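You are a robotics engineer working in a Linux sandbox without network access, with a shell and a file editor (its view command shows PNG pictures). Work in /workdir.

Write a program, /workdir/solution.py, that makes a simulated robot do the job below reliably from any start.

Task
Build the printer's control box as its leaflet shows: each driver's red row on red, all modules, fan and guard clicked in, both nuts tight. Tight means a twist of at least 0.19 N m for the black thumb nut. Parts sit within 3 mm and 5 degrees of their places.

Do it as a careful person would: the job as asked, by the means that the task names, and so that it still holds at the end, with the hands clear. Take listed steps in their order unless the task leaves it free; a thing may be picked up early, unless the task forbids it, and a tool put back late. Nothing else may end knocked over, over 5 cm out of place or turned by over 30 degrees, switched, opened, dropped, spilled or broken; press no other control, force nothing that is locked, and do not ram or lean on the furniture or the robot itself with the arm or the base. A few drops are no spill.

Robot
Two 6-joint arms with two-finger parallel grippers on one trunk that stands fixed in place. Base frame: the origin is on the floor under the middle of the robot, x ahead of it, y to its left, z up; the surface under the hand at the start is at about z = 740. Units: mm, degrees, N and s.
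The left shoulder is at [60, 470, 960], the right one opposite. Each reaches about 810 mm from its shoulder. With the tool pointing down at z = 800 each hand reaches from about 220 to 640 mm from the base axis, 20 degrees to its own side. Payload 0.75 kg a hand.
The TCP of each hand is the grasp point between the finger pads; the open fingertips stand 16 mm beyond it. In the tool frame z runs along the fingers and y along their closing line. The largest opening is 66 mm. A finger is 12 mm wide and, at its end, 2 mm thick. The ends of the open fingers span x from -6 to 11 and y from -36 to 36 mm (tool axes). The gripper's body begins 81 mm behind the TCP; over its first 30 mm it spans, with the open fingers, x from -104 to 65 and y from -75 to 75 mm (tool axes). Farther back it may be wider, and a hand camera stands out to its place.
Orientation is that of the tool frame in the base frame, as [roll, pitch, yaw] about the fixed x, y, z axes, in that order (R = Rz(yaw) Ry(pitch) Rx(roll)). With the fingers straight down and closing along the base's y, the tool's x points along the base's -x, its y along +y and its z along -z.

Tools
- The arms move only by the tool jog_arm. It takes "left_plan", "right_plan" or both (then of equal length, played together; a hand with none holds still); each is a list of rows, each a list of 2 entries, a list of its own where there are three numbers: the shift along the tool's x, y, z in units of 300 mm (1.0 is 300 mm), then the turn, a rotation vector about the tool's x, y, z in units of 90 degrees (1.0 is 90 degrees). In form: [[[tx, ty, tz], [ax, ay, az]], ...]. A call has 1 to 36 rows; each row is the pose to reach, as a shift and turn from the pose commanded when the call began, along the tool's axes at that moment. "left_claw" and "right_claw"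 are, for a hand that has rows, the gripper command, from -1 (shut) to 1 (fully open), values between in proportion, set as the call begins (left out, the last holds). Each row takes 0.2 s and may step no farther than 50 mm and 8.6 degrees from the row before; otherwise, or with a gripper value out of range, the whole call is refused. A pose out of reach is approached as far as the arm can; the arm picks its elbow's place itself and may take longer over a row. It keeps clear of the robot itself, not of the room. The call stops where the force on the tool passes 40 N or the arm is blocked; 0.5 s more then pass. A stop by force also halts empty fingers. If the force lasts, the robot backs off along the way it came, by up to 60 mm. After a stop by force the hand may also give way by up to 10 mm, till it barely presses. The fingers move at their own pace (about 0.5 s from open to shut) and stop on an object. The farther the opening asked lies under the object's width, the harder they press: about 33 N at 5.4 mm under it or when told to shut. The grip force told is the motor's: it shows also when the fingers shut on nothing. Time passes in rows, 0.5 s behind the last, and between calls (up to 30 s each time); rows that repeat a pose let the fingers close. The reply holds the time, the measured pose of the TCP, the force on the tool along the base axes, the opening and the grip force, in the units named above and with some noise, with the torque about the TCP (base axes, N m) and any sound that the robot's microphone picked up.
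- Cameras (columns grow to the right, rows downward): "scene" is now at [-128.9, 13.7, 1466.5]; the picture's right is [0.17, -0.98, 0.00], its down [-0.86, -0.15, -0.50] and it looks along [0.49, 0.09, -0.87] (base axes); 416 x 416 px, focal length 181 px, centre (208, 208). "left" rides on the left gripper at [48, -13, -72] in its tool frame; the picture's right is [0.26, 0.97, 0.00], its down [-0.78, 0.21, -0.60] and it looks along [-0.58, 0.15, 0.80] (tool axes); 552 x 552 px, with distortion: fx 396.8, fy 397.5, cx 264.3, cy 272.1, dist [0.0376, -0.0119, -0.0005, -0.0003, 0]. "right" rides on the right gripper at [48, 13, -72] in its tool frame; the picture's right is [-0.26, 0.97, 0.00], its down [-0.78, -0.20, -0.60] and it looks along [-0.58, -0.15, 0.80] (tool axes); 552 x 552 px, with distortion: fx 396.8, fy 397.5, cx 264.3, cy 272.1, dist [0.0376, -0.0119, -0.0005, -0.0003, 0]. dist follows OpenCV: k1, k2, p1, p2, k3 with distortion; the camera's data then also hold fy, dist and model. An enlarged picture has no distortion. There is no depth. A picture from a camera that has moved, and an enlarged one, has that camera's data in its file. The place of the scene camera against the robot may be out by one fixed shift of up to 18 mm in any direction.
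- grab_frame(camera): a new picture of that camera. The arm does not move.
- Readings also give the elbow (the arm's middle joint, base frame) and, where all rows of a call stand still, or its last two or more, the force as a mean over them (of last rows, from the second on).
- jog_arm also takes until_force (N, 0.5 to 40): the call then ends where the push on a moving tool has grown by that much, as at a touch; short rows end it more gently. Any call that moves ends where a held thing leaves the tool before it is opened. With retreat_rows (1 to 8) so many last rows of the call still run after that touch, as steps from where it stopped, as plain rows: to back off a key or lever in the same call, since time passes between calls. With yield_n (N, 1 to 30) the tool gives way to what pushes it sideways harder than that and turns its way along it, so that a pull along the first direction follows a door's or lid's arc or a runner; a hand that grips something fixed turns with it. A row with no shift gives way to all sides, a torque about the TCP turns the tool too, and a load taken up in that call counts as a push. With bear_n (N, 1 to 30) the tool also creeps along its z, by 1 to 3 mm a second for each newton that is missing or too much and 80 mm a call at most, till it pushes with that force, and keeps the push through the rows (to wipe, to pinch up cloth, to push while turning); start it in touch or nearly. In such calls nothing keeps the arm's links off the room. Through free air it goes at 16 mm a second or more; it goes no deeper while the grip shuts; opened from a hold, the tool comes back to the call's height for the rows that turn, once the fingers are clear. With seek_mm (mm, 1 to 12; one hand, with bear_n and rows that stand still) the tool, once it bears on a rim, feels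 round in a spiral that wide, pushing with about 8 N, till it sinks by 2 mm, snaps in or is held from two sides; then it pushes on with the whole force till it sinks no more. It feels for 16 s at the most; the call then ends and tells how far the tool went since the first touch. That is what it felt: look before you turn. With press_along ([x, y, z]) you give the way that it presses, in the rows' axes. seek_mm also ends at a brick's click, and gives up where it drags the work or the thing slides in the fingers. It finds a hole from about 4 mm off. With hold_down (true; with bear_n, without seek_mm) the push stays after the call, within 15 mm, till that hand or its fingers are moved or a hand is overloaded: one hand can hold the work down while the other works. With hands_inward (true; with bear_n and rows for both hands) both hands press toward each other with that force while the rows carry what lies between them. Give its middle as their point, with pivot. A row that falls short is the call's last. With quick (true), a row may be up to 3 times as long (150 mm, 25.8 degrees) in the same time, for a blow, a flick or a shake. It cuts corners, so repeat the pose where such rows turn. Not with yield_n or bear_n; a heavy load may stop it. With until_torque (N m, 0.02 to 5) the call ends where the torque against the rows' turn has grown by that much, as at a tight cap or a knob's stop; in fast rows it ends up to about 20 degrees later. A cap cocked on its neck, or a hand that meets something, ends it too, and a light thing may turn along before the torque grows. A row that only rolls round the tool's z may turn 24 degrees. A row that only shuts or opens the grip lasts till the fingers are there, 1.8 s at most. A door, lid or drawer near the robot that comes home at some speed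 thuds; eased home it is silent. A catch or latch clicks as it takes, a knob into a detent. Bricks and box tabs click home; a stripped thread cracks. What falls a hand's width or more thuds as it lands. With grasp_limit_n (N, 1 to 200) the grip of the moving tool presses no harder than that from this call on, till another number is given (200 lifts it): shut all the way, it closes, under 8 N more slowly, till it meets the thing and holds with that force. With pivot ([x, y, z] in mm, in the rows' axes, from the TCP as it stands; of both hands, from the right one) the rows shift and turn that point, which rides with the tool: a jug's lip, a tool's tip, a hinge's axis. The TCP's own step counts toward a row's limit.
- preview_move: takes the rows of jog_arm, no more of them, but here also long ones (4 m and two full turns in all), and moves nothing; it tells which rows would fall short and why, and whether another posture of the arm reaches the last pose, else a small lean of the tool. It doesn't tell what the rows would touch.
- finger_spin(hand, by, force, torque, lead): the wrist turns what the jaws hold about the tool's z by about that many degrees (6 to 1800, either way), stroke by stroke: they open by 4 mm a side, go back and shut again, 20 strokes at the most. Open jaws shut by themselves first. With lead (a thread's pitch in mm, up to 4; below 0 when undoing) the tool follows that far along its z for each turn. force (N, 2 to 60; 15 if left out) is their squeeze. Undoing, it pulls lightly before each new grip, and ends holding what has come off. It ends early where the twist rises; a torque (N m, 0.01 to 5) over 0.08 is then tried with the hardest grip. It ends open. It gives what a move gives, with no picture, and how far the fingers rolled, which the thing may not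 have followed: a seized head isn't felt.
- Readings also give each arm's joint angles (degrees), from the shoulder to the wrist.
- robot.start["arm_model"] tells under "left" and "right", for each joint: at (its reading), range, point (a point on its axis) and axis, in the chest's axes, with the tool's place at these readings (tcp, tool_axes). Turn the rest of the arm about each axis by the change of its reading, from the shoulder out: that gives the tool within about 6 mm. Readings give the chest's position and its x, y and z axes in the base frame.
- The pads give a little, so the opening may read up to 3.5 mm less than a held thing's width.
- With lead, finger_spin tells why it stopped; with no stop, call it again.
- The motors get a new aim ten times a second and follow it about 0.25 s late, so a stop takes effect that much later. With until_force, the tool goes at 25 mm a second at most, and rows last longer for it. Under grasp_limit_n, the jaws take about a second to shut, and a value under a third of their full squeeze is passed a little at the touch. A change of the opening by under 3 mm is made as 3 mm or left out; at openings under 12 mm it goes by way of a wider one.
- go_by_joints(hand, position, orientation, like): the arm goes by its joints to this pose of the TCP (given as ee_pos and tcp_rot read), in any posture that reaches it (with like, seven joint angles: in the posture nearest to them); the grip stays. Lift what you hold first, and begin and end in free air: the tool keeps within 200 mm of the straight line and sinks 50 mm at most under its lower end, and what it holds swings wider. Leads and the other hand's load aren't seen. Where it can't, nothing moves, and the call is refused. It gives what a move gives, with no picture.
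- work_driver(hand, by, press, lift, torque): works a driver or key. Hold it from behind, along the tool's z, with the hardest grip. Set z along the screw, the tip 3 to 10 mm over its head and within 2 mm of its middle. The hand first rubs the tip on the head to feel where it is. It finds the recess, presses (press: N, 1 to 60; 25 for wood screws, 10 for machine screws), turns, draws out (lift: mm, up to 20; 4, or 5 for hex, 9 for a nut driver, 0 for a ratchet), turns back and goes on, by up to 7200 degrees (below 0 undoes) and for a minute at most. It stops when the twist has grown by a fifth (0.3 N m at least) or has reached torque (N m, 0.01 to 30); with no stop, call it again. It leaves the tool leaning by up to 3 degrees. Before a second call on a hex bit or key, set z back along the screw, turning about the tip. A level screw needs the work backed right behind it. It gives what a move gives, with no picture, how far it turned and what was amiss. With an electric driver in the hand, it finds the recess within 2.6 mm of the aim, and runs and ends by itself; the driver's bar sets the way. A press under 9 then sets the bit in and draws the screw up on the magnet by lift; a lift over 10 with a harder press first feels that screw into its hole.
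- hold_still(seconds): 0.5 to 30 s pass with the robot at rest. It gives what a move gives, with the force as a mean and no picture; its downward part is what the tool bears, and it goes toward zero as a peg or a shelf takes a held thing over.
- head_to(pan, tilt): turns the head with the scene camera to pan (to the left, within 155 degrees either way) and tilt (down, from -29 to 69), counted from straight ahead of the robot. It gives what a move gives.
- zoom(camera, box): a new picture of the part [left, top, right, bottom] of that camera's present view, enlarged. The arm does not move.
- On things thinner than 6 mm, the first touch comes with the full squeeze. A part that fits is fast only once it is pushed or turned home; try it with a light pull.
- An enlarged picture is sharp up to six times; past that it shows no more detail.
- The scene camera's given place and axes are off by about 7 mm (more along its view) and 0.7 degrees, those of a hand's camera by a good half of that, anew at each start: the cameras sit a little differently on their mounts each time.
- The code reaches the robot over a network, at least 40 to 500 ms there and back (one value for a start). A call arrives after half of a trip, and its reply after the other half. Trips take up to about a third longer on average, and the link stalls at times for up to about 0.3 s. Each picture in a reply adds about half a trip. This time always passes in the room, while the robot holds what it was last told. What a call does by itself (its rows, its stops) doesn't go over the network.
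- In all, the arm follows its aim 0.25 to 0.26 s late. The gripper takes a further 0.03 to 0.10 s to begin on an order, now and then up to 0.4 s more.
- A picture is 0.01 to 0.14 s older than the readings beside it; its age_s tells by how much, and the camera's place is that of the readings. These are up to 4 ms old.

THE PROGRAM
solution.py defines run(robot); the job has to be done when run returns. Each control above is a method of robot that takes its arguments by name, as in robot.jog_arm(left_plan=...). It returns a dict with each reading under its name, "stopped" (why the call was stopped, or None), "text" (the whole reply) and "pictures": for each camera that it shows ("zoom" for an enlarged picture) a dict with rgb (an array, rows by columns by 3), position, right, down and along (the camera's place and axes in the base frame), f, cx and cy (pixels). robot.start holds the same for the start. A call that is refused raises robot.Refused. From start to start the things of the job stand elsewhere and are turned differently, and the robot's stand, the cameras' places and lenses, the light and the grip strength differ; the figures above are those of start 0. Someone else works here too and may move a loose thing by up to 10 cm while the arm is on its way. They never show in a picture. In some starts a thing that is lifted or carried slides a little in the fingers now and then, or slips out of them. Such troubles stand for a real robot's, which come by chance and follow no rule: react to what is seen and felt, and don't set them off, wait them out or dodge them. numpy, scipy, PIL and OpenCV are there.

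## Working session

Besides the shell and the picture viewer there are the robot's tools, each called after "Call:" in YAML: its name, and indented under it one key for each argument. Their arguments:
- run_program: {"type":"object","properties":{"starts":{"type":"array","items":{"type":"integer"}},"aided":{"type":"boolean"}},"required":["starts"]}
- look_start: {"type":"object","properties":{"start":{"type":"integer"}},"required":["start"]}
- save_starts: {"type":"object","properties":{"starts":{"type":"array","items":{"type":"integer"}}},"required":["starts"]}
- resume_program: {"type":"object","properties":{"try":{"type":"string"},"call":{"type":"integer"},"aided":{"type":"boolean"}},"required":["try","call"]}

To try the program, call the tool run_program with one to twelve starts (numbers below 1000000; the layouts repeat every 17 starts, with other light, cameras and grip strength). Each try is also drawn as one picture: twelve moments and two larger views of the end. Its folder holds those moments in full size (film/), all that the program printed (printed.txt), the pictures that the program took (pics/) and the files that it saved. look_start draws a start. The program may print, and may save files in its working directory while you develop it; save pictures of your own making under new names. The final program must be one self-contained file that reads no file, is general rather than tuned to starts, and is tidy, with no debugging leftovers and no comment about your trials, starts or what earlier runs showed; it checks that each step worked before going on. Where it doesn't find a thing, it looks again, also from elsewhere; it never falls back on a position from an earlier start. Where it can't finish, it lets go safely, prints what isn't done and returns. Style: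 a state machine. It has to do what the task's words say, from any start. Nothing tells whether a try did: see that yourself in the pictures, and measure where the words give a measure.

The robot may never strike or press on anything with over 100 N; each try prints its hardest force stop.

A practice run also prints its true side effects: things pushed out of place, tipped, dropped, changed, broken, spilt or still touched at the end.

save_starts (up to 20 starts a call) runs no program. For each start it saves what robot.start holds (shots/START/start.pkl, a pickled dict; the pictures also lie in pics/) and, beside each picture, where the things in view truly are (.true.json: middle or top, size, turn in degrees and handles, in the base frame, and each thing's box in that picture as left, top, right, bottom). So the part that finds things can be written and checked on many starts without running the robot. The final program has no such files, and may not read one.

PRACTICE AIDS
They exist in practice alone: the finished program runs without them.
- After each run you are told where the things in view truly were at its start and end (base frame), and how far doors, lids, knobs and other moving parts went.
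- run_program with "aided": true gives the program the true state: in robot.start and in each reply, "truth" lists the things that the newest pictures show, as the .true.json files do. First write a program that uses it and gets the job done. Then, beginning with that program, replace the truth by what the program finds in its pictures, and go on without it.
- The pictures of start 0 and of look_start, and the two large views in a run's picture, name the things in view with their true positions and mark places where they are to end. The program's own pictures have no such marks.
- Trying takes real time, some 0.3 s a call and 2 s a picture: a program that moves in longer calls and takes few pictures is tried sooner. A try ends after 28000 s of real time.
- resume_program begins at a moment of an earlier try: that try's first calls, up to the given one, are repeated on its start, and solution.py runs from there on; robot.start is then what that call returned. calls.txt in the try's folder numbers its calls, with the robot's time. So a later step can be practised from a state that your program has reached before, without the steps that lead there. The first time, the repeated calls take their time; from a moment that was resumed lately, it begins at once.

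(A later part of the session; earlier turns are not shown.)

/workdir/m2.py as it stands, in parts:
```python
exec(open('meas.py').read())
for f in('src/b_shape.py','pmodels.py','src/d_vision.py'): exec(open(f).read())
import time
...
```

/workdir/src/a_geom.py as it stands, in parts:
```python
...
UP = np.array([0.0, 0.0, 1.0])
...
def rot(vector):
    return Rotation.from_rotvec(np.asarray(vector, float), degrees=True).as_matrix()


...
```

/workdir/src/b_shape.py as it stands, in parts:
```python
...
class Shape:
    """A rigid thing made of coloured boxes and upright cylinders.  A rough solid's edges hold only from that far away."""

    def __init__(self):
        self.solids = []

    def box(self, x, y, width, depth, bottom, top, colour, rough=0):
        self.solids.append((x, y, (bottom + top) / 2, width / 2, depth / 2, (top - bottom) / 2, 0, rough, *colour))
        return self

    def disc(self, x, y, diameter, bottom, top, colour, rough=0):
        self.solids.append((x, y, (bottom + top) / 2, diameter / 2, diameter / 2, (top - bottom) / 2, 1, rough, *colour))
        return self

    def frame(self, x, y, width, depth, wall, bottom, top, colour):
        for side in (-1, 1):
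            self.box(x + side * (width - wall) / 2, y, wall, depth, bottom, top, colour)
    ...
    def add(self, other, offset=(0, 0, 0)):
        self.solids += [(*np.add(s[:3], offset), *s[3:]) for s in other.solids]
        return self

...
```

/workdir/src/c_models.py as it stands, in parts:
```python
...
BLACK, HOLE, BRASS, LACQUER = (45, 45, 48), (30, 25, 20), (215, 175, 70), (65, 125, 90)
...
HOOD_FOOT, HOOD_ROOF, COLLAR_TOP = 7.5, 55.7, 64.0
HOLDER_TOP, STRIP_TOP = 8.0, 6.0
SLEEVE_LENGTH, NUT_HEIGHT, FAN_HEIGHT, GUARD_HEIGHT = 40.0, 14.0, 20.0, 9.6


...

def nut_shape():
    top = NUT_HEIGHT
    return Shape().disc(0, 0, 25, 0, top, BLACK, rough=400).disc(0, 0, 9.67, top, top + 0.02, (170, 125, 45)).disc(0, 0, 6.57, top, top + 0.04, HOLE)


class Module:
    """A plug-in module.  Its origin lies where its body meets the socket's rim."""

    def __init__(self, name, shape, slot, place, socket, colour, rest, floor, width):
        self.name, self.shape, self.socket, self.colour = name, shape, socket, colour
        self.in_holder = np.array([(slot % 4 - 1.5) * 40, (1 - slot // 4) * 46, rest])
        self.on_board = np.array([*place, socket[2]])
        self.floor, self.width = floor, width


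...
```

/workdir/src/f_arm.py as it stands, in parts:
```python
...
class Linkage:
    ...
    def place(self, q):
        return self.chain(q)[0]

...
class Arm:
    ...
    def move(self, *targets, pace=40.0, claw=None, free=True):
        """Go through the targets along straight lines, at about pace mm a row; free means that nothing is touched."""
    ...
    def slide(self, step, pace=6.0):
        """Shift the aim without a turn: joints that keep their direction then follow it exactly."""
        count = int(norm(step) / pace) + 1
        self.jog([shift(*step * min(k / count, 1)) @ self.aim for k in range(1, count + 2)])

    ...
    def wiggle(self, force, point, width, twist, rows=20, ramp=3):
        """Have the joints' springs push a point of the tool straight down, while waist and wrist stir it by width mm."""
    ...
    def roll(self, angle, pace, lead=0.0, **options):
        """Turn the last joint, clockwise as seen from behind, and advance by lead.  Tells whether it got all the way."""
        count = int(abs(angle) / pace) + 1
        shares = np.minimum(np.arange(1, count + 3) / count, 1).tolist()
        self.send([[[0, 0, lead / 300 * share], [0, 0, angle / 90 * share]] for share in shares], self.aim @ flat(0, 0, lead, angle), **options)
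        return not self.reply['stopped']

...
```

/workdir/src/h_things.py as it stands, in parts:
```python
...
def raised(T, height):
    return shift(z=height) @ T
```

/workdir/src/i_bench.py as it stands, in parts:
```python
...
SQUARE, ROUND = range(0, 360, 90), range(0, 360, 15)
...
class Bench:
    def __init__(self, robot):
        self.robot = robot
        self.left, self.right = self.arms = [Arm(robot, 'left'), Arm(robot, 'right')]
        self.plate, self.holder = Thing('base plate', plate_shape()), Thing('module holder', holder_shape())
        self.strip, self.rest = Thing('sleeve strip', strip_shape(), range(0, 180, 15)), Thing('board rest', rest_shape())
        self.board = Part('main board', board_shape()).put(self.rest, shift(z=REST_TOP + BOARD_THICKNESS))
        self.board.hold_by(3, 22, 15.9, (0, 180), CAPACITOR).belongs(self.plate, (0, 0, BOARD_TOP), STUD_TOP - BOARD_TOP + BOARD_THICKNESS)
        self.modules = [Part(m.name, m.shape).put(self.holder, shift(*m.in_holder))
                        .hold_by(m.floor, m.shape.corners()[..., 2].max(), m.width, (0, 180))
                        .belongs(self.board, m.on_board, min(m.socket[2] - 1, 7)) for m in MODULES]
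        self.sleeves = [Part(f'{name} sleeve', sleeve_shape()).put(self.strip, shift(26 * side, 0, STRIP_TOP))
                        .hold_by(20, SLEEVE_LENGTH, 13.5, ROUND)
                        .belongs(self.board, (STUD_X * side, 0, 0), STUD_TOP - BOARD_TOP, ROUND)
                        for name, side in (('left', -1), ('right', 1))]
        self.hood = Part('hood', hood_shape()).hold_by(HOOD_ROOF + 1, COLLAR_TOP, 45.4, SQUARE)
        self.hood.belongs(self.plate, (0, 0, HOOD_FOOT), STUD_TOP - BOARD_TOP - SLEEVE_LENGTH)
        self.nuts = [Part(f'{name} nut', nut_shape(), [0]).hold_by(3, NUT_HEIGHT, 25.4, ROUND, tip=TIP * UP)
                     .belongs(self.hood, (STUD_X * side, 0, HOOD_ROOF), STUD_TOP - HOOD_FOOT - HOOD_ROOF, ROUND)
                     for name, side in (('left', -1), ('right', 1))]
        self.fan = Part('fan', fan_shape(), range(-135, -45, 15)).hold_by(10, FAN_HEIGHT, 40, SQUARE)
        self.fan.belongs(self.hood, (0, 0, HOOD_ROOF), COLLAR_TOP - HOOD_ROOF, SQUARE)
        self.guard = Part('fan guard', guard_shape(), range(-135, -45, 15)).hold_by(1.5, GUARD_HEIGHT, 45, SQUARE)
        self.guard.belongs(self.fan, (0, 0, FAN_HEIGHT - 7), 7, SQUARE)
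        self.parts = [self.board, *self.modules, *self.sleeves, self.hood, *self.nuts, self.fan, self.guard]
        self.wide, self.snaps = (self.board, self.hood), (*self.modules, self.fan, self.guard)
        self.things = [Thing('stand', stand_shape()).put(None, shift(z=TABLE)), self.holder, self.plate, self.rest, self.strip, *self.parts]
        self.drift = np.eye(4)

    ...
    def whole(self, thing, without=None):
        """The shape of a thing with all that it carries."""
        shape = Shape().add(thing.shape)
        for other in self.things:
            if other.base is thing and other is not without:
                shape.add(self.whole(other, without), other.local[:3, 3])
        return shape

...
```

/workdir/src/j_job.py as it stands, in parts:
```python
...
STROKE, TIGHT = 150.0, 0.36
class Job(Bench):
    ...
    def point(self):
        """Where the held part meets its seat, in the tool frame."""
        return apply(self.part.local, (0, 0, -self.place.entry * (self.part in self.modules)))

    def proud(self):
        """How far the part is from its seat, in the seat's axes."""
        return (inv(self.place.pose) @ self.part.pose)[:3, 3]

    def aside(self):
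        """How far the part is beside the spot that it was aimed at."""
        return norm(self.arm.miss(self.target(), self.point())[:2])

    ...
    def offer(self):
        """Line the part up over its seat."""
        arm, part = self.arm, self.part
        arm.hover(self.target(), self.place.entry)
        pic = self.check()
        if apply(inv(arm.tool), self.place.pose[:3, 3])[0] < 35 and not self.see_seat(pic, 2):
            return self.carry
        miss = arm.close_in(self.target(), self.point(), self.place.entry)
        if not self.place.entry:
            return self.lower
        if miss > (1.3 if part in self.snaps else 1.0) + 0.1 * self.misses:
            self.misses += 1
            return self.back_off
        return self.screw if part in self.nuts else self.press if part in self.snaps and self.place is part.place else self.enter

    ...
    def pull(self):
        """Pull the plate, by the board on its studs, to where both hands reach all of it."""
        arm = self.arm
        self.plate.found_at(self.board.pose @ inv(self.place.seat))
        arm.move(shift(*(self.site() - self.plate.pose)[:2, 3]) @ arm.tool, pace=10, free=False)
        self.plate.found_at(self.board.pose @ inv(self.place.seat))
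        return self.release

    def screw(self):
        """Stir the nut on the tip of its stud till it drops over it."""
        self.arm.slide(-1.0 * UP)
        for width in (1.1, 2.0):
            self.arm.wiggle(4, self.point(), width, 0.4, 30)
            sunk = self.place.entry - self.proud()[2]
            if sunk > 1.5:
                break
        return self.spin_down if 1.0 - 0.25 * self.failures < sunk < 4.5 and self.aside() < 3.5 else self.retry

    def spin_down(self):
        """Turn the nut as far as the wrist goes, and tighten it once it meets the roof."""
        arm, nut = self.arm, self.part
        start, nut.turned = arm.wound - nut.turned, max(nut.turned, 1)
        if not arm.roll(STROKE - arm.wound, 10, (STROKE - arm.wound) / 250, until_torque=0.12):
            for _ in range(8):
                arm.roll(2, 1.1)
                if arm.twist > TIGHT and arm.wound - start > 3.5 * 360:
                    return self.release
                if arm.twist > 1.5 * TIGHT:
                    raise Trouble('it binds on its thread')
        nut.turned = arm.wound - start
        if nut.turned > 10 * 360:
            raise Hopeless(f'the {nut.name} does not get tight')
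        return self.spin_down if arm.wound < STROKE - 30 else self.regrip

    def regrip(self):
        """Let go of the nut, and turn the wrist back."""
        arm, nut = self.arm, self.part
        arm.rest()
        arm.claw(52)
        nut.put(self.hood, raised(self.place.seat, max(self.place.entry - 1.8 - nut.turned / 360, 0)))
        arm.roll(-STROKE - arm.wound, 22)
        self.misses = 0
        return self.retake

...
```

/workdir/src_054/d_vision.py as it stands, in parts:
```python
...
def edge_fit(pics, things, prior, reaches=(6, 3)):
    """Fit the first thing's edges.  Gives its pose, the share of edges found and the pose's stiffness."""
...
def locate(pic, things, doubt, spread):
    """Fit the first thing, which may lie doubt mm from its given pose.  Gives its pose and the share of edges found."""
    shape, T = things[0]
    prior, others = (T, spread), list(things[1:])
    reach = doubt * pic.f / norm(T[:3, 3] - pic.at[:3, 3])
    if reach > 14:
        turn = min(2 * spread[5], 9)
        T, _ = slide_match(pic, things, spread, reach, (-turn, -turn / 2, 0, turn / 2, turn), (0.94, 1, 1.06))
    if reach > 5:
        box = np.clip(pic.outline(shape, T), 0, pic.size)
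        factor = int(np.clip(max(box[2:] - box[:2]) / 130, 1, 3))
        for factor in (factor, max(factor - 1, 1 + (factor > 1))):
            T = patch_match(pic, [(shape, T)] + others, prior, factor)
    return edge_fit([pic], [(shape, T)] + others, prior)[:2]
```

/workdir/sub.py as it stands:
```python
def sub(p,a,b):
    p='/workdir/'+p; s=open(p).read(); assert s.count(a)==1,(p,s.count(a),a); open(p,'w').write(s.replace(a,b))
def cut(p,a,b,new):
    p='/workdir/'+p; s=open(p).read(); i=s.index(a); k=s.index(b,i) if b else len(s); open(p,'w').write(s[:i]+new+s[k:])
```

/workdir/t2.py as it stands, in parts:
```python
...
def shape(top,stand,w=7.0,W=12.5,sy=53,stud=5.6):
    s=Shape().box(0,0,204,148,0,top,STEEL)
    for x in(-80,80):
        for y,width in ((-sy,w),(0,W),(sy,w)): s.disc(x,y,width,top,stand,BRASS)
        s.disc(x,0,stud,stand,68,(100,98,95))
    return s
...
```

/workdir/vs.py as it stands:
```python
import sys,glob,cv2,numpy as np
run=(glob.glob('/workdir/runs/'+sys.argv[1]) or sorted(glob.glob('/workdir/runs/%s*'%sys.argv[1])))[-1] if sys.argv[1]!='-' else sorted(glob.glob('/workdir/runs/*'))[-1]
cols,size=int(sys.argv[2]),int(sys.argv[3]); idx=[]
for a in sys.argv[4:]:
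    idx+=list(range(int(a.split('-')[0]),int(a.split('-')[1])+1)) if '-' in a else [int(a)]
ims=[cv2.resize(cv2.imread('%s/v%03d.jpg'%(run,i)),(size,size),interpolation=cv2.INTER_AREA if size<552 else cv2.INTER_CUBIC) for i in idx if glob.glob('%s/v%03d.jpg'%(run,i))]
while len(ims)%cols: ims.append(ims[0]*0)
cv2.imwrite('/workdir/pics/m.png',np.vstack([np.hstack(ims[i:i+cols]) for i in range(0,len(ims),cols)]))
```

```bash
cd /workdir && python - <<'E'
from sub import *
sub('src/b_shape.py','''    """A rigid thing made of coloured boxes and upright cylinders.  A rough solid's edges hold only from that far away."""

    def __init__(self):
        self.solids = []
''','''    """A rigid thing made of coloured boxes and upright cylinders.

    A rough solid's edges hold only from that far away.  Where there are variants, one of them is the exact shape.
    """

    def __init__(self, variants=()):
        self.solids, self.variants = [], variants
''')
cut('src/c_models.py','def nut_shape():','class Module:','''def nut_shape():
    top, brass = NUT_HEIGHT, (170, 125, 45)
    lobed = [Shape().disc(0, 0, 23.1, 0, top, BLACK).disc(0, 0, 9.75, top, top + 0.02, brass) for _ in range(6)]
    for k in range(72):
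        lobed[k % 6].disc(*rot((0, 0, 5 * k))[:2, 0] * 10.2, 5, 0, top, BLACK)
    return Shape(lobed).disc(0, 0, 25, 0, top, BLACK, rough=400).disc(0, 0, 9.7, top, top + 0.02, brass).disc(0, 0, 6.6, top, top + 0.04, HOLE)


''')
sub('src/c_models.py','SLEEVE_LENGTH, NUT_HEIGHT, FAN_HEIGHT, GUARD_HEIGHT = 40.0, 14.0, 20.0, 9.6','SLEEVE_LENGTH, NUT_HEIGHT, FAN_HEIGHT, GUARD_HEIGHT = 40.0, 14.0, 20.0, 9.6\nTHREAD, PITCH = 6.0, 1.0')
sub('src/d_vision.py','''    return edge_fit([pic], [(shape, T)] + others, prior)[:2]''','''    return max((edge_fit([pic], [(variant, T)] + others, prior)[:2] for variant in shape.variants or [shape]), key=lambda fit: fit[1])''')
sub('src/i_bench.py','shape = Shape().add(thing.shape)','shape = Shape(thing.shape.variants).add(thing.shape)')
sub('src/i_bench.py','STUD_TOP - HOOD_FOOT - HOOD_ROOF, ROUND)','THREAD + 2, ROUND)')
cut('src/j_job.py','    def screw(self):','    def spin_down(self):','''    def screw(self):
        """Stir the nut over the tip of its stud, start it on the thread, and try it with a light pull."""
        arm = self.arm
        arm.slide(-1.0 * UP)
        arm.wiggle(4, self.point(), 1.4, 0.4, 30)
        if self.aside() > 3.5:
            return self.retry
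        arm.roll(-STROKE - arm.wound, 15)
        start = arm.wound
        arm.roll(2 * STROKE, 10, PITCH, until_torque=0.12)
        before = self.proud()[2]
        arm.move(raised(arm.tool, 7), pace=4, free=False)
        if self.proud()[2] > before + 3:
            return self.retry
        self.part.turned = arm.wound - start
        return self.regrip

''')
sub('src/j_job.py','max(self.place.entry - 1.8 - nut.turned / 360, 0)','max(THREAD - PITCH * nut.turned / 360, 0)')
sub('src/j_job.py','start, nut.turned = arm.wound - nut.turned, max(nut.turned, 1)','start = arm.wound - nut.turned')
sub('src/j_job.py','(1.3 if part in self.snaps else 1.0) + 0.1 * self.misses','(2.0 if part in self.nuts else 1.3 if part in self.snaps else 1.0) + 0.1 * self.misses')
E
cat sub.py; grep -n "== state" runs/058_start34/log.txt | tail -32 | head -12;  grep "== state" runs/058_start44/log.txt | tail -32 | head -12
```

```text
def sub(p,a,b):
    p='/workdir/'+p; s=open(p).read(); assert s.count(a)==1,(p,s.count(a),a); open(p,'w').write(s.replace(a,b))
def cut(p,a,b,new):
    p='/workdir/'+p; s=open(p).read(); i=s.index(a); k=s.index(b,i) if b else len(s); open(p,'w').write(s[:i]+new+s[k:])
923:== state screw at call 618
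932:== state offer at call 623
942:== state screw at call 629
951:== state offer at call 634
961:== state screw at call 640
970:== state offer at call 645
983:== state offer at call 653
996:== state offer at call 661
1006:== state screw at call 667
1015:== state offer at call 672
1028:== state offer at call 680
1041:== state offer at call 688
== state offer at call 681
== state offer at call 689
== state screw at call 695
== state offer at call 700
== state offer at call 708
== state offer at call 716
== state offer at call 724
== state screw at call 730
== state offer at call 735
== state screw at call 741
== state offer at call 746
== state offer at call 750
```

```bash
cd /workdir && cat > p1.txt <<'E'
def PATCH(j):
    Shape.variants=()
    for n in j.nuts: n.shape=nut_shape(); n.place.entry=THREAD+2
E
./B 058_start34 589 "$(cat p1.txt)"
```

```text
(no output)
```

Call:
resume_program:
  try: "058_start34"
  call: 589

```text
start 34: the program ran to its end; ended at 2186 s after 476 calls; force stops 0; side effects: none; picture: runs/059_start34/film.png
truly, at the start (base frame, mm): steel base plate middle [487.0, 72.0, 775.0], turned -87.0 degrees; main board middle [472.0, 343.0, 766.0], turned -94.0 degrees; vented hood middle [635.0, 305.0, 772.0], turned -86.0 degrees; spacer sleeve middle [614.0, -47.0, 766.0], turned 107.0 degrees; motor driver middle [478.0, -81.0, 761.0], turned -69.0 degrees; motor driver middle [492.0, -118.0, 761.0], turned -69.0 degrees; motor driver middle [521.0, -193.0, 761.0], turned -69.0 degrees; motor driver middle [478.0, -209.0, 761.0], turned -69.0 degrees; radio module middle [435.0, -97.0, 757.0], turned -69.0 degrees; heat sink middle [449.0, -135.0, 758.0], turned -69.0 degrees; heater relay middle [464.0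, -172.0, 759.0], turned -69.0 degrees; terminal block middle [392.0, -114.0, 759.0], turned -69.0 degrees; terminal block middle [406.0, -151.0, 759.0], turned -69.0 degrees; red blade fuse middle [421.0, -189.0, 760.0], turned -69.0 degrees; yellow blade fuse middle [435.0, -226.0, 760.0], turned -69.0 degrees; cooling fan middle [663.0, 136.0, 750.0], turned -88.0 degrees
truly, at the end (base frame, mm): steel base plate middle [299.0, 42.0, 775.0], turned -87.0 degrees; main board middle [299.0, 42.0, 770.0], turned -87.0 degrees; vented hood middle [299.0, 42.0, 780.0], turned -87.0 degrees; spacer sleeve middle [302.0, -37.0, 780.0], turned 143.0 degrees; motor driver middle [337.0, 102.0, 774.0], turned -86.0 degrees; motor driver middle [339.0, 73.0, 774.0], turned -85.0 degrees; radio module middle [296.0, 83.0, 769.0], turned -87.0 degrees; heat sink middle [299.0, 42.0, 771.0], turned -86.0 degrees; terminal block middle [253.0, 101.0, 772.0], turned -86.0 degrees; cooling fan middle [299.0, 42.0, 813.0], turned -88.0 degrees; fan guard middle [476.0, 59.0, 745.0], turned 30.0 degrees; black thumb nut middle [294.0, 122.0, 810.0], turned 126.0 degrees; black thumb nut middle [303.0, -38.0, 810.0], turned 86.0 degrees; poppy pane middle [433.0, -430.0, 792.0], turned -90.0 degrees; poppy pane middle [469.0, -430.0, 792.0], turned -90.0 degrees; poppy pane middle [505.0, -430.0, 792.0], turned -90.0 degrees
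c1048 Giving up: the fan guard has had too many tries.
c1065 Not done: fan guard.
done 1116s
```

```bash
cd /workdir; ./L 059_start34 | grep -v -E "^ c[0-9]+ . (slide|move|rest|claw)|^== state" | cut -c1-150 | awk '/approach fan guard/{n++} n<1' | head -230
```

```text
-- approach left nut l tilt 0 
 v0 c591 look doubt 20 share 0.65 moved [1.2 2.13 1.35 0.07 0.16 11.21] 0.8s
 v1 c593 look doubt 3 share 0.58 moved [0.38 -0.57 -0.34 -0.22 -0.14 0.11] 0.7s
-- grasp left nut 
 v2 c599 look_in_hand doubt 2 share 0.58 moved [0.63 -0.05 -1.06 0.52 1.21 -0.19] 0.8s
-- carry left nut 
 v3 c601 look_in_hand doubt 2 share 0.62 moved [0.18 -0.04 -0.18 0.11 0.23 0.21] 0.6s
 v4 c601 look doubt 10 share 0.94 moved [-0.17 -0.68 0.27 -0.23 -0.22 0.03] 0.4s
-- offer left nut 
 v5 c603 look_in_hand doubt 2 share 0.61 moved [0.25 0.02 -0.23 -0.16 0.4 0.24] 0.7s
 v6 c603 look doubt 2 share 0.92 moved [0.29 0.21 -0.41 -0.14 0.02 -0.11] 0.0s
 c607 l close_in miss [-0.42 -0.47 -1.02] askew [0.11 -0.75 -0.08] proud [-0.45 0.44 8.72] F[-6 10 4] gap 24.7/34
-- screw left nut 
 c609 l wiggle 4 proud [-0.1 -0.24 7.21] F[0 -2 8] gap 24.7/33
 c610 l roll -152.98621182606433 proud [3.56 0.13 4.47] q 149.8 twist -0.05 F[-5 4 2] gap 24.7/33
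 c611 l roll 300.0 proud [1.56 4.05 3.48] q -149.5 twist 0.06 F[-2 5 0] gap 24.4/33
-- regrip left nut 
 c615 l roll -299.24114709686603 q 149.6 twist -0.07 F[1 -3 0] gap 52.3/0
-- retake left nut 
 v7 c617 look doubt 4 share 0.89 moved [-2.29 1.76 0.83 -0.32 -0.25 0.49] 0.3s
 v8 c617 retake doubt 4 share 0.50 moved [-0.24 0.3 -0.59 0.12 0.23 -0] 0.8s
 c621 l close_in miss [-0.02 -1.16 0.06] askew [-0.36 -0.07 -0.12] F[1 -2 5] gap 52.3/0
-- spin_down left nut 
 c623 l roll 300.29332518182144 proud [-1.44 -2.71 3.95] q -149.7 twist 0.14 F[-3 -0 8] gap 24.7/33
-- regrip left nut 
 c626 l roll -299.49176724181893 q 149.4 twist -0.05 F[2 -3 -0] gap 51.7/0
-- retake left nut 
 v9 c628 look doubt 4 share 0.89 moved [-1.23 1.31 1.1 -0.48 -0.27 0.8] 0.4s
 v10 c628 retake doubt 4 share 0.49 moved [-0.15 0.16 -0.22 0.03 0.22 -0.01] 1.3s
 c632 l close_in miss [0.93 -2.21 1.12] askew [-0.17 -0.44 -0.52] F[-2 3 4] gap 51.7/0
-- retake left nut 
 v11 c634 look doubt 4 share 0.89 moved [-0.14 0.06 0.87 -0.43 -0.26 0.09] 0.3s
 v12 c634 retake doubt 4 share 0.49 moved [-0.2 0.21 -0.27 0.17 0.32 -0.01] 0.7s
 c638 l close_in miss [0.36 -0.21 -0.37] askew [0.21 0.25 -0.28] F[-7 8 3] gap 51.7/0
-- spin_down left nut 
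 c640 l roll 299.58509988610575 proud [-0.23 -0.5 3.62] q -149.7 twist -0.03 F[1 -3 2] gap 24.7/32
-- regrip left nut 
 c643 l roll -299.5621181463431 q 149.3 twist -0.10 F[3 -5 -3] gap 51.7/0
-- retake left nut 
 v13 c645 look doubt 4 share 0.91 moved [-0.43 0.42 0.81 -0.41 -0.31 0.07] 0.5s
 v14 c645 retake doubt 4 share 0.51 moved [-0.18 0.27 -0.42 0.21 0.22 -0.01] 1.1s
 c649 l close_in miss [-0.35 -0.25 0.15] askew [-0.09 0.07 -0.31] F[-6 9 3] gap 51.7/0
-- spin_down left nut 
 c651 l roll 299.671866796689 proud [0.28 -1.21 2.3] q -149.6 twist 0.08 F[1 -2 2] gap 24.7/33
-- regrip left nut 
 c654 l roll -299.0661697420255 q 149.4 twist -0.04 F[0 -1 -2] gap 51.7/0
-- retake left nut 
 v15 c656 look doubt 4 share 0.90 moved [-0.07 0.2 0.93 -0.44 -0.37 0.22] 0.5s
 v16 c656 retake doubt 4 share 0.51 moved [-0.18 0.39 -0.59 0.39 0.18 0.01] 0.8s
 c660 l close_in miss [-0.34 0.26 0.28] askew [-0.24 -0.15 0.17] F[-6 9 2] gap 51.7/0
-- spin_down left nut 
 c662 l roll 300.2832841546231 proud [0.03 -0.62 1.52] q -149.6 twist 0.08 F[0 -2 3] gap 24.7/34
-- regrip left nut 
 c665 l roll -299.8549816442444 q 149.7 twist -0.10 F[-1 1 -3] gap 51.7/0
-- retake left nut 
 v17 c667 look doubt 4 share 0.88 moved [-0 0.07 0.8 -0.43 -0.29 0.05] 0.4s
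 v18 c667 retake doubt 4 share 0.49 moved [-0.11 0.19 -0.15 0.23 0.15 0.01] 1.2s
 c671 l close_in miss [0.84 -0.12 -0.36] askew [0.13 0.08 -0.14] F[-4 7 2] gap 51.7/0
-- spin_down left nut 
 c673 l roll 299.8381923834427 proud [-0.79 -0.96 0.58] q -149.8 twist 0.00 F[-3 4 6] gap 24.7/33
-- regrip left nut 
 c676 l roll -299.6927139719528 q 149.6 twist 0.00 F[0 -1 1] gap 51.5/0
-- retake left nut 
 v19 c678 look doubt 4 share 0.88 moved [-0.79 0.43 1.39 -0.51 -0.42 0.12] 0.5s
 v20 c678 retake doubt 4 share 0.50 moved [-0.12 0.15 -0.02 0.19 0.21 -0.01] 0.9s
 c682 l close_in miss [-0.34 0.79 -0.09] askew [0.21 0.12 -0.21] F[-6 8 2] gap 51.5/0
-- spin_down left nut 
 c684 l roll 299.95004535643517 proud [0.1 -0.32 0.39] q -149.5 twist 0.12 F[-1 1 5] gap 24.4/33
-- regrip left nut 
 c687 l roll -299.5143392819748 q 149.8 twist -0.07 F[2 -4 -1] gap 51.5/0
-- retake left nut 
 v21 c689 look doubt 4 share 0.88 moved [0.21 -0.11 0.81 -0.47 -0.36 0.1] 0.4s
 v22 c689 retake doubt 4 share 0.51 moved [-0.07 0.17 -0.12 0.11 0.08 0.01] 0.8s
 c693 l close_in miss [-0.58 0.04 -0.47] askew [-0.12 -0.07 -0.1] F[-5 9 2] gap 51.5/0
-- spin_down left nut 
 <695 jog_arm> stopped in row 11 (left hand): the torque grew by the amount asked; the commanded pose is now the measured one
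 c695 l roll 299.6471272793499 proud [-0.07 -0.23 -0.14] q 51.3 twist -0.30 F[1 0 -1] gap 24.2/33
 c696 l roll 2 proud [-0.03 -0.22 -0.12] q 51.4 twist 0.16 F[-1 1 -2] gap 24.2/33
 c697 l roll 2 proud [-0.05 -0.23 -0.12] q 49.7 twist 0.20 F[1 -4 2] gap 24.2/33
 c698 l roll 2 proud [-0.03 -0.22 -0.2] q 47.5 twist 0.23 F[2 -4 2] gap 24.2/33
 c699 l roll 2 proud [-0.04 -0.2 -0.2] q 46.2 twist 0.43 F[5 -8 3] gap 24.2/33
-- release left nut 
 v23 c703 look doubt 6 share 0.72 moved [0.79 0.37 -0.23 -0.25 -0.55 0.13] 0.4s
 v24 c703 release doubt 2 share 0.64 moved [-0.05 0.08 0.52 0.21 -0.39 -0.56] 0.5s
-- choose left nut @277s
-- approach right nut r tilt 18 stage 
 v25 c706 look doubt 20 share 0.70 moved [0.07 2.35 0.35 -0.04 0.18 -6.35] 0.7s
 v26 c708 look doubt 3 share 0.66 moved [0.4 0.14 -0.41 0.01 0.28 -0.06] 0.3s
-- grasp right nut 
 v27 c714 look_in_hand doubt 2 share 0.69 moved [-0.52 -0.1 -0.02 0.16 0.08 -0.05] 0.6s
-- carry right nut 
-- offer right nut 
 v28 c717 look_in_hand doubt 2 share 0.79 moved [-0.51 -0.07 -0.07 0.07 -0.04 -0.08] 0.7s
 c721 r close_in miss [-1.03 0.47 -0.63] askew [0.2 0.1 0.22] proud [0.47 1.03 0.33] F[-5 -8 4] gap 24.7/33
-- lower right nut 
-- release right nut 
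-- choose right nut @316s
-- approach right nut r tilt 0 
 v29 c727 look doubt 20 share 0.72 moved [0.39 -0.35 0.47 -0.04 0.02 3.74] 0.7s
 v30 c729 look doubt 3 share 0.64 moved [0.01 0.22 -0.8 0.15 -0.21 0.47] 0.6s
-- grasp right nut 
 v31 c735 look_in_hand doubt 2 share 0.71 moved [-0.7 -0.07 -1.31 0.12 1.2 0] 0.7s
-- carry right nut 
 v32 c737 look_in_hand doubt 2 share 0.71 moved [0.08 0.01 -0.1 0.07 0.15 0.02] 0.5s
 v33 c737 look doubt 10 share 0.91 moved [-0.16 -1.63 0.1 0.2 -0.1 -0.31] 0.5s
-- offer right nut 
 v34 c739 look_in_hand doubt 2 share 0.69 moved [0.06 0.02 -0.09 0 0.12 0.01] 0.4s
 v35 c739 look doubt 2 share 0.93 moved [-0.44 -0.01 0.07 0.12 -0.04 0.1] 0.0s
 c743 r close_in miss [0.38 0.5 0.47] askew [0.23 0.28 -0.04] proud [0.48 -0.41 7.23] F[-7 -14 2] gap 24.4/33
-- screw right nut 
 c745 r wiggle 4 proud [0.15 -0.08 6.35] F[2 2 10] gap 24.4/33
 c746 r roll -143.3391994354374 proud [-0.78 4.18 4.25] q -148.2 twist -0.36 F[2 2 4] gap 24.7/32
 c747 r roll 300.0 proud [-4.41 1.35 2.95] q 149.7 twist 0.06 F[-2 -3 2] gap 24.4/33
-- regrip right nut 
 c751 r roll -299.8250492250547 q -149.5 twist -0.03 F[1 3 -2] gap 52.5/0
-- retake right nut 
 v36 c753 look doubt 4 share 0.79 moved [-1.17 -2.85 -0.66 -0.25 0.19 -0.3] 0.5s
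 v37 c753 retake doubt 4 share 0.58 moved [-0.25 -0.02 -0.24 -0.1 0.3 -0] 0.7s
 c757 r close_in miss [0.97 1.91 2.07] askew [1.15 -0.82 0.48] F[-3 -5 2] gap 52.5/0
-- retake right nut 
 v38 c759 look doubt 4 share 0.84 moved [-0.34 -0.5 -1.25 -0.4 0.27 -0.01] 0.4s
 v39 c759 retake doubt 4 share 0.56 moved [-0.17 0.01 -0.13 -0.02 0.25 -0] 0.6s
 c763 r close_in miss [-0.11 0.82 0.35] askew [0.09 -0.02 0.22] F[-7 -14 2] gap 52.5/0
-- spin_down right nut 
 c765 r roll 303.0359978956617 proud [0.26 0.54 4.2] q 149.7 twist -0.00 F[6 8 8] gap 24.7/33
-- regrip right nut 
 c768 r roll -299.71661416492583 q -149.8 twist -0.06 F[1 3 -0] gap 51.7/0
-- retake right nut 
 v40 c770 look doubt 4 share 0.83 moved [0.12 0.07 -1.04 -0.35 0.25 -0.21] 0.2s
 v41 c770 retake doubt 4 share 0.53 moved [-0.08 0.12 0.04 0.27 0.19 0.01] 0.4s
 c774 r close_in miss [-0.18 0.56 -0.2] askew [-0.22 0.04 0.2] F[-7 -14 2] gap 51.7/0
-- spin_down right nut 
 c776 r roll 302.7626977990276 proud [0.22 -0.14 3.82] q 149.5 twist 0.04 F[2 2 5] gap 24.7/33
-- regrip right nut 
 c779 r roll -299.5263757532056 q -149.6 twist -0.03 F[1 1 -1] gap 51.7/0
-- retake right nut 
 v42 c781 look doubt 4 share 0.86 moved [-0.28 -0.28 -0.93 -0.39 0.24 -0.06] 0.4s
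 v43 c781 retake doubt 4 share 0.56 moved [-0.16 0.01 -0.06 -0.01 0.29 -0] 0.6s
 c785 r close_in miss [-0.3 -0.1 -0.1] askew [0.11 0.14 0.23] F[-8 -13 2] gap 51.7/0
-- spin_down right nut 
 c787 r roll 303.16258891043844 proud [0.14 0.56 2.72] q 149.4 twist 0.11 F[-1 -2 5] gap 24.7/33
-- regrip right nut 
 c790 r roll -299.52131667723836 q -149.8 twist -0.07 F[0 0 -2] gap 51.7/0
-- retake right nut 
 v44 c792 look doubt 4 share 0.86 moved [0.26 0.14 -1.11 -0.36 0.26 -0.06] 0.5s
 v45 c792 retake doubt 4 share 0.54 moved [-0.08 0.12 -0.03 0.31 0.11 0.01] 0.7s
 c796 r close_in miss [0.13 0.53 -0.14] askew [0.14 0.03 0.22] F[-6 -12 3] gap 51.7/0
-- spin_down right nut 
 c798 r roll 303.0768789909339 proud [-0.03 -0.18 1.52] q 150.1 twist 0.08 F[0 -3 5] gap 24.7/33
-- regrip right nut 
 c801 r roll -300.3805346304026 q -149.3 twist -0.05 F[3 5 -0] gap 51.7/0
-- retake right nut 
 v46 c803 look doubt 4 share 0.83 moved [-0.45 -0.26 -1.07 -0.31 0.22 -0.16] 0.4s
 v47 c803 retake doubt 4 share 0.54 moved [-0.19 -0.03 -0.17 -0.05 0.23 -0.01] 0.7s
 c807 r close_in miss [0.26 0.55 -0.29] askew [0.15 -0 0.36] F[-6 -11 3] gap 51.7/0
-- spin_down right nut 
 c809 r roll 302.7225193940305 proud [1 -0.48 0.94] q 149.8 twist 0.04 F[1 -0 5] gap 24.4/34
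-- regrip right nut 
 c812 r roll -300.08953348610294 q -149.9 twist -0.01 F[-0 1 -1] gap 52.5/0
-- retake right nut 
 v48 c814 look doubt 4 share 0.85 moved [-0.43 -0.96 -0.98 -0.4 0.3 -0.56] 0.5s
 v49 c814 retake doubt 4 share 0.58 moved [-0.29 0.02 -0.32 -0.01 0.29 -0] 0.6s
 c818 r close_in miss [-0.28 0.34 -1.14] askew [0.15 -0.28 0.51] F[-6 -10 3] gap 52.5/0
-- spin_down right nut 
 c820 r roll 302.6485698533628 proud [0.34 0.38 -0.15] q 150.0 twist 0.03 F[4 6 6] gap 24.2/33
-- regrip right nut 
 c823 r roll -299.96821554638086 q -149.9 twist 0.00 F[1 2 -2] gap 52.3/0
-- retake right nut 
 v50 c825 look doubt 4 share 0.84 moved [-0.14 -0.38 -0.97 -0.44 0.26 -0.07] 0.5s
 v51 c825 retake doubt 4 share 0.52 moved [-0.13 0.11 -0.05 0.21 0.22 0.01] 0.7s
 c829 r close_in miss [-0.01 0.5 -0.81] askew [0.5 -0.01 0.17] F[-6 -12 2] gap 52.3/0
-- spin_down right nut 
 <831 jog_arm> stopped in row 6 (right hand): the torque grew by the amount asked; the commanded pose is now the measured one
 c831 r roll 303.1265076838771 proud [-0.83 -0.74 0.03] q -105.7 twist -0.14 F[1 2 1] gap 24.2/33
 c832 r roll 2 proud [-0.82 -0.65 -0.02] q -104.9 twist 0.24 F[-3 -4 0] gap 24.2/33
 c833 r roll 2 proud [-0.91 -0.7 -0.04] q -103.1 twist 0.16 F[-1 -3 -0] gap 24.2/33
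 c834 r roll 2 proud [-0.86 -0.71 -0.03] q -101.2 twist 0.15 F[-2 -4 -1] gap 24.2/34
 c835 r roll 2 proud [-0.97 -0.72 -0.03] q -99.0 twist 0.20 F[-1 -3 1] gap 24.2/33
 c836 r roll 2 proud [-0.96 -0.74 -0.03] q -97.3 twist 0.19 F[3 4 0] gap 24.2/34
 c837 r roll 2 proud [-1.02 -0.76 -0.03] q -95.2 twist 0.24 F[-1 -4 0] gap 24.2/34
 c838 r roll 2 proud [-1.11 -0.67 -0.02] q -93.3 twist 0.24 F[-3 -6 -1] gap 24.2/33
 c839 r roll 2 proud [-1.06 -0.7 -0.03] q -91.5 twist 0.22 F[3 3 -1] gap 24.2/33
-- spin_down right nut 
 <840 jog_arm> stopped in row 8 (right hand): the torque grew by the amount asked; the commanded pose is now the measured one
 c840 r roll 241.47428965863077 proud [0.69 0.31 -0.08] q -37.7 twist -0.13 F[3 6 3] gap 24.4/33
 c841 r roll 2 proud [0.7 0.18 -0.05] q -37.9 twist 0.30 F[-3 -5 -0] gap 24.2/33
 c842 r roll 2 proud [0.95 0.16 -0.05] q -36.5 twist 0.44 F[-2 -4 0] gap 24.4/33
-- release right nut 
 v52 c846 look doubt 6 share 0.80 moved [1.01 2.38 -0.4 0.27 -0.13 -0.05] 0.6s
 v53 c846 release doubt 2 share 0.67 moved [0.01 -0.03 0.61 0.17 0.02 -0.39] 0.2s
-- choose right nut @623s
-- approach fan l tilt 30 
 v54 c849 look doubt 20 share 0.87 moved [-0.82 0.5 -0.71 0.01 0.1 0.58] 0.8s
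-- choose fan @630s
-- approach fan l tilt 45 stage 
 v55 c851 look doubt 20 share 0.84 moved [-0.08 0.24 -1.16 -0.04 0.17 0.08] 0.4s
 v56 c853 look doubt 3 share 0.75 moved [-0.31 -0.24 -0.31 0.08 0.16 -0.11] 0.6s
-- grasp fan 
 v57 c859 look_in_hand doubt 2 share 0.47 moved [-0.65 -0.05 0.02 0.01 -2.24 -0.06] 0.6s
-- carry fan 
-- offer fan 
 v58 c862 look_in_hand doubt 2 share 0.24 moved [0.17 -0.03 0.09 0.19 -0.9 -0.55] 0.7s
 v59 c862 look_in_hand doubt 3 share 0.25 moved [-1.52 -0.12 -0.98 0.68 -5.22 -0.85] 0.6s
 v60 c862 look_in_hand doubt 8 share 0.75 moved [3.93 0.18 2.88 -0.49 5.31 -0.55] 0.8s
 c866 l close_in miss [-0.51 -0.26 -1.69] askew [-2.85 3.93 0.25] proud [-0.26 0.51 1.39] F[-13 10 6] gap 38.7/32
-- lower fan 
-- release fan 
-- choose fan @658s
-- approach fan l tilt 21 
 v61 c872 look doubt 20 share 0.88 moved [1.92 0.9 -1.07 -0.02 0.01 -0.52] 0.4s
 v62 c874 look doubt 3 share 0.84 moved [0.14 -0.01 -0.75 0.01 -0.01 0.07] 0.6s
-- grasp fan 
 v63 c880 look_in_hand doubt 2 share 0.79 moved [0.31 0.09 -0.13 0.04 0.17 0.02] 0.8s
-- carry fan 
 v64 c882 look_in_hand doubt 2 share 0.68 moved [0.27 0.12 0.06 -0 -0.09 0.05] 0.9s
 v65 c882 look doubt 10 share 0.79 moved [-0.29 1.6 0.15 -0.04 0.06 0.4] 0.5s
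-- offer fan 
 v66 c884 look_in_hand doubt 2 share 0.15 moved [0.21 0.12 0.45 0.31 -1.06 -0.5] 0.8s
 v67 c884 look_in_hand doubt 3 share 0.15 moved [-0.97 -0.06 -0.43 1.19 -4.87 -0.96] 0.7s
 v68 c884 look_in_hand doubt 8 share 0.69 moved [0.79 0.07 3.65 -0.15 -2.19 -0.01] 1.0s
 v69 c884 look doubt 2 share 0.63 moved [-0.07 -0.25 0.5 -0.36 0.03 0] 0.0s
 c888 l close_in miss [-0.09 0.01 -0.49] askew [-1.9 -0.16 -0.29] proud [0.02 0.09 8.49] F[-6 9 3] gap 38.7/33
-- press fan 
 c890 l wiggle 8 proud [0.37 -0.2 3.75] F[1 -3 5] gap 38.7/33
 c891 l wiggle 12 proud [0.6 0.13 0.82] F[3 -5 10] gap 38.7/33
 c892 l wiggle 16 proud [0.83 0.23 0.6] F[-2 2 13] gap 38.7/33
 <893 jog_arm> heard: snap
 c893 l wiggle 20 proud [1 0.52 -0.31] F[-4 4 14] gap 38.7/33
-- release fan 
 v70 c897 look doubt 6 share 0.68 moved [0.14 -0.02 0.11 -0.35 0.02 -0.07] 0.4s
```

```bash
cd /workdir && ./L 059_start34 | awk '/approach fan guard/{n++} n>=1' | grep -v -E "^ c[0-9]+ . (slide|rest|claw)|^== state" | cut -c1-150 | head -120
```

```text
-- approach fan guard l tilt 48 fetch 
 c898 l move err [0.32 -0.49 -0.22 0.05 0.25 -0.1] F[2 -3 4] gap 65.8/0
 v72 c899 look doubt 20 share 0.81 moved [0.83 1.02 -1.05 0.05 -0.06 0.44] 0.7s
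-- choose fan guard @733s
-- approach fan guard l tilt 48 fetch 
 c900 l move err [1.32 2.1 0.35 0.12 -0.08 0.08] F[2 -2 4] gap 65.8/0
 v73 c901 look doubt 20 share 0.81 moved [0.1 0.34 -0.96 0.07 -0.04 -0.03] 0.6s
 c902 l move err [-0.54 -1.21 1.08 -0.31 0.13 -0.16] F[-15 13 5] gap 65.8/0
 v74 c903 look doubt 3 share 0.75 moved [-0.15 -0.36 -0.7 0.02 0.03 -0.05] 0.7s
-- fetch fan guard 
 c908 l move err [-0.32 1.33 -1.09 0.23 0.09 0.21] F[13 -12 -8] gap 62.1/33
 c911 l move err [-0.18 1.47 -1.49 0.32 -0.01 0.22] F[9 -8 -9] gap 66.0/0
-- search fan guard 
 c912 l move err [-0.18 -0.27 -2.75 -0.42 -0.14 0.33] F[2 -1 -6] gap 66.0/0
 <913 grab_frame> taken
-- choose fan guard @760s
-- approach fan guard l tilt 30 
 c922 l move err [-1.87 -0.77 2.51 -0.08 -0.34 -0.15] F[0 1 3] gap 59.0/0
 v75 c923 look doubt 20 share 0.82 moved [-0.18 1.17 -0.54 0.16 0.04 0.43] 1.4s
-- choose fan guard @766s
-- approach fan guard l tilt 42 stage 
 c924 l move err [0.38 1.31 -1.04 0.05 0.04 0.14] F[-6 3 3] gap 59.0/0
 v76 c925 look doubt 20 share 0.83 moved [0.55 -1.09 0.95 0.13 -0.05 0.16] 0.7s
 c926 l move err [-0.08 -3.01 2.89 -0.02 0.37 -0.45] F[-16 10 5] gap 59.0/0
 v77 c927 look doubt 3 share 0.75 moved [-0.37 0.62 -0.52 0.2 0.06 -0.11] 0.6s
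-- grasp fan guard 
 c932 l move err [0.01 0.78 -1.07 0.16 -0.58 -0.02] F[19 -10 -9] gap 44.2/33
 v78 c933 look_in_hand doubt 2 share 0.70 moved [-0.58 0.13 -0.39 -0.62 -0.07 -0.05] 1.0s
-- carry fan guard 
 c935 l move err [-1.83 -1.89 -0.31 -0.38 0.41 0.27] proud [1.98 -1.97 49.33] F[1 -2 4] gap 44.2/33
-- offer fan guard 
 c936 l move err [1.73 -2.83 0.72 -0.14 -0.01 -0.37] proud [-7.67 1.77 22.42] F[-9 10 4] gap 44.2/33
 v79 c937 look_in_hand doubt 2 share 0.68 moved [-0.39 0.13 -0.39 -0.54 0.16 0.17] 0.7s
 c941 l close_in miss [0.1 -0.56 -0.78] askew [-0.16 0.28 -0.52] proud [-0.56 -0.1 0.48] F[-8 10 4] gap 44.2/33
-- lower fan guard 
-- release fan guard 
 c945 l move err [-2.16 3.16 -1.97 0.28 0.27 0.32] F[5 -4 -6] gap 59.3/0
-- choose fan guard @799s
-- approach fan guard l tilt 12 
 c947 l move err [0.96 0.94 0.74 0.05 -0.54 -0.26] F[-3 2 3] gap 59.3/0
 v80 c948 look doubt 20 share 0.79 moved [-0.22 -1.61 -0.6 -0.01 0.02 -0.56] 0.8s
 c949 l move err [0.44 -3.04 1.75 -0.07 0.19 -0.02] F[-14 10 3] gap 59.3/0
 v81 c950 look doubt 3 share 0.73 moved [0.11 -0.19 -0.8 -0.03 -0.01 -0.06] 0.8s
-- grasp fan guard 
 c955 l move err [0.47 -0.34 3.63 -0.17 -0.29 0.28] F[10 -6 -6] gap 44.2/33
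 v82 c956 look_in_hand doubt 2 share 0.60 moved [-0.93 0.19 -0.05 -0.05 -0.21 0.07] 1.0s
-- carry fan guard 
 c957 l move err [-1.61 0.05 -2.01 0.31 0.29 -0.37] proud [-20.59 -0.05 74.68] F[9 -12 -2] gap 44.2/33
 v83 c958 look_in_hand doubt 2 share 0.65 moved [-0.74 0.16 -0.3 0.04 0.04 -0.06] 1.6s
 v84 c958 look doubt 10 share 0.81 moved [-0.01 0.18 1.06 -0.01 0.06 -0.36] 1.0s
-- offer fan guard 
 c959 l move err [-1.17 -2.73 0.42 -0.46 0.07 0.35] proud [-9.65 -0.42 29.13] F[-4 7 3] gap 44.2/32
 v85 c960 look_in_hand doubt 2 share 0.69 moved [-0.74 0.15 -0.31 -0.03 0.06 -0.1] 1.5s
 v86 c960 look doubt 2 share 0.00 moved [-0.42 1.16 1.09 0.3 0.41 -0.65] 0.8s
-- carry fan guard 
 c961 l move err [0.81 2.05 -1.12 -0.1 0.07 0.22] proud [-22.4 2.26 75.58] F[0 -1 -7] gap 44.2/33
 v87 c962 look_in_hand doubt 2 share 0.66 moved [-0.75 0.17 -0.29 0.05 0.01 -0.06] 1.5s
 v88 c962 look doubt 10 share 0.77 moved [0.01 -0.01 0.84 -0 0.04 0.02] 1.1s
-- offer fan guard 
 c963 l move err [1.52 0.09 2.49 0.19 -0.11 -0.16] proud [-12.56 2.45 31.19] F[-5 9 1] gap 44.2/33
 v89 c964 look_in_hand doubt 2 share 0.69 moved [-0.76 0.16 -0.28 0.05 0.01 -0.03] 1.2s
 v90 c964 look doubt 2 share 0.00 moved [0.05 0.69 -0.22 0.17 0.08 -0.26] 0.6s
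-- carry fan guard 
 c965 l move err [0.87 1.78 -0.73 -0.17 -0.07 -0.14] proud [-22.1 2.4 75.98] F[1 -2 -7] gap 44.2/33
 v91 c966 look_in_hand doubt 2 share 0.67 moved [-0.74 0.16 -0.3 0.05 0.02 -0.06] 1.1s
 v92 c966 look doubt 10 share 0.79 moved [-0.13 0.2 0.84 -0.01 0.06 -0.04] 0.7s
-- offer fan guard 
 c967 l move err [1.61 -0.79 2.25 -0.09 -0.12 0.1] proud [-11.59 2.49 30.95] F[-5 9 2] gap 44.2/33
 v93 c968 look_in_hand doubt 2 share 0.69 moved [-0.76 0.16 -0.29 0.06 0.01 -0.05] 1.8s
 v94 c968 look doubt 2 share 0.00 moved [0.33 0.9 0.47 0.32 -0.01 -0.18] 0.7s
-- carry fan guard 
 c969 l move err [0.07 0.55 0.57 0.04 0.09 0.58] F[-1 -0 -8] gap 44.2/33
 v95 c970 look_in_hand doubt 2 share 0.67 moved [-0.76 0.17 -0.28 0.05 -0.01 -0.07] 1.3s
 v96 c970 look doubt 10 share 0.78 moved [0.02 -0.31 0.87 -0.01 0.08 0.08] 0.8s
-- offer fan guard 
 c971 l move err [-1.69 -0.35 -0.99 0.08 0.16 -0.03] proud [-12.22 -0.86 27.71] F[-6 10 2] gap 44.2/33
 v97 c972 look_in_hand doubt 2 share 0.69 moved [-0.74 0.15 -0.32 -0.02 0.05 -0.06] 1.4s
 v98 c972 look doubt 2 share 0.00 moved [0 0 0 0 0 0] 0.7s
-- carry fan guard 
 c973 l move err [1.61 0.83 0.8 -0.21 -0.22 0.48] F[-1 -1 -7] gap 44.2/34
 v99 c974 look_in_hand doubt 2 share 0.67 moved [-0.77 0.16 -0.27 0.05 -0.02 -0.06] 1.1s
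 v100 c974 look doubt 10 share 0.78 moved [0.46 0.06 0.86 -0.01 0.05 0.04] 0.6s
-- offer fan guard 
 c975 l move err [0.46 0.43 1.58 0.08 -0 0.15] proud [-12.91 1.38 30.28] F[-5 10 2] gap 44.2/32
 v101 c976 look_in_hand doubt 2 share 0.69 moved [-0.76 0.16 -0.29 0.04 0.02 -0.05] 1.5s
 v102 c976 look doubt 2 share 0.00 moved [0 0 0 0 0 0] 0.7s
-- carry fan guard 
 c977 l move err [1.21 0.95 1.29 -0.25 0.15 0.56] F[1 -1 -7] gap 44.2/33
 v103 c978 look_in_hand doubt 2 share 0.66 moved [-0.73 0.16 -0.32 0.06 0.04 -0.05] 1.9s
 v104 c978 look doubt 10 share 0.77 moved [-0.16 -0.11 0.52 -0.03 0.07 -0.06] 0.9s
-- offer fan guard 
 c979 l move err [1.07 -0.81 0.6 -0.04 -0.22 -0.05] proud [-11.57 2.01 29.31] F[-6 10 1] gap 44.2/33
 v105 c980 look_in_hand doubt 2 share 0.69 moved [-0.77 0.16 -0.27 0.04 -0 -0.05] 1.7s
 v106 c980 look doubt 2 share 0.00 moved [-0.58 0.58 0.16 0.14 0.16 0.31] 0.9s
-- carry fan guard 
 c981 l move err [1.56 2.15 -0.53 -0.04 -0.17 0.37] proud [-22.43 3.12 76.18] F[1 -1 -8] gap 44.2/33
 v107 c982 look_in_hand doubt 2 share 0.66 moved [-0.77 0.17 -0.28 0.06 -0.01 -0.07] 1.5s
 v108 c982 look doubt 10 share 0.80 moved [-0.07 0.36 1.09 -0 0.07 -0.02] 0.9s
-- offer fan guard 
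 c983 l move err [-0.01 -1.51 2.16 0.17 0.1 0.11] proud [-11.04 0.78 30.86] F[-6 11 3] gap 44.2/33
 v109 c984 look_in_hand doubt 2 share 0.67 moved [-0.74 0.16 -0.31 0.02 0.05 -0.1] 1.6s
 v110 c984 look doubt 2 share 0.00 moved [-0.61 1.16 1.98 -0.05 -0.37 0.2] 0.7s
-- carry fan guard 
 c985 l move err [1.05 1.76 0.97 -0.31 -0.39 0.09] F[1 -3 -7] gap 44.2/33
 v111 c986 look_in_hand doubt 2 share 0.68 moved [-0.75 0.16 -0.3 0.07 0.01 -0.05] 1.4s
 v112 c986 look doubt 10 share 0.81 moved [0.28 -0.08 0.98 -0.01 0.08 0] 0.9s
-- offer fan guard 
 c987 l move err [0.13 -0.65 3.63 -0.19 -0.24 -0.35] proud [-11.75 1.04 32.34] F[-6 10 2] gap 44.2/33
 v113 c988 look_in_hand doubt 2 share 0.69 moved [-0.76 0.15 -0.29 0.03 0.03 -0.06] 1.5s
 v114 c988 look doubt 2 share 0.00 moved [0.33 1.48 0.77 0.5 0.24 0.28] 0.7s
-- carry fan guard 
 c989 l move err [2.13 0.31 0.56 -0.13 -0.08 0.47] F[2 -3 -5] gap 44.2/34
 v115 c990 look_in_hand doubt 2 share 0.66 moved [-0.75 0.16 -0.31 0.06 0.02 -0.06] 1.2s
 v116 c990 look doubt 10 share 0.77 moved [0.3 -0.04 0.56 -0.05 0.08 -0.03] 0.7s
-- offer fan guard 
 c991 l move err [-0.15 0.26 -0.57 -0.04 0.24 0.01] proud [-12.7 0.65 28.14] F[-6 9 2] gap 44.2/33
 v117 c992 look_in_hand doubt 2 share 0.69 moved [-0.76 0.15 -0.3 0.01 0.03 -0.08] 1.4s
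 v118 c992 look doubt 2 share 0.00 moved [0 0 0 0 0 0] 0.8s
-- carry fan guard 
 c993 l move err [0.73 0.7 1.62 -0.39 -0.11 0.44] F[-0 -2 -7] gap 44.2/33
```

```bash
cd /workdir && python vs.py 059_start34 4 420 8 24 53 60 68 71 74 77 81 83 84 86; grep "== state" runs/059_start34/log.txt | grep -E "call 9[45]"
```

```text
== state choose at call 945
== state approach at call 945
== state offer at call 958
```

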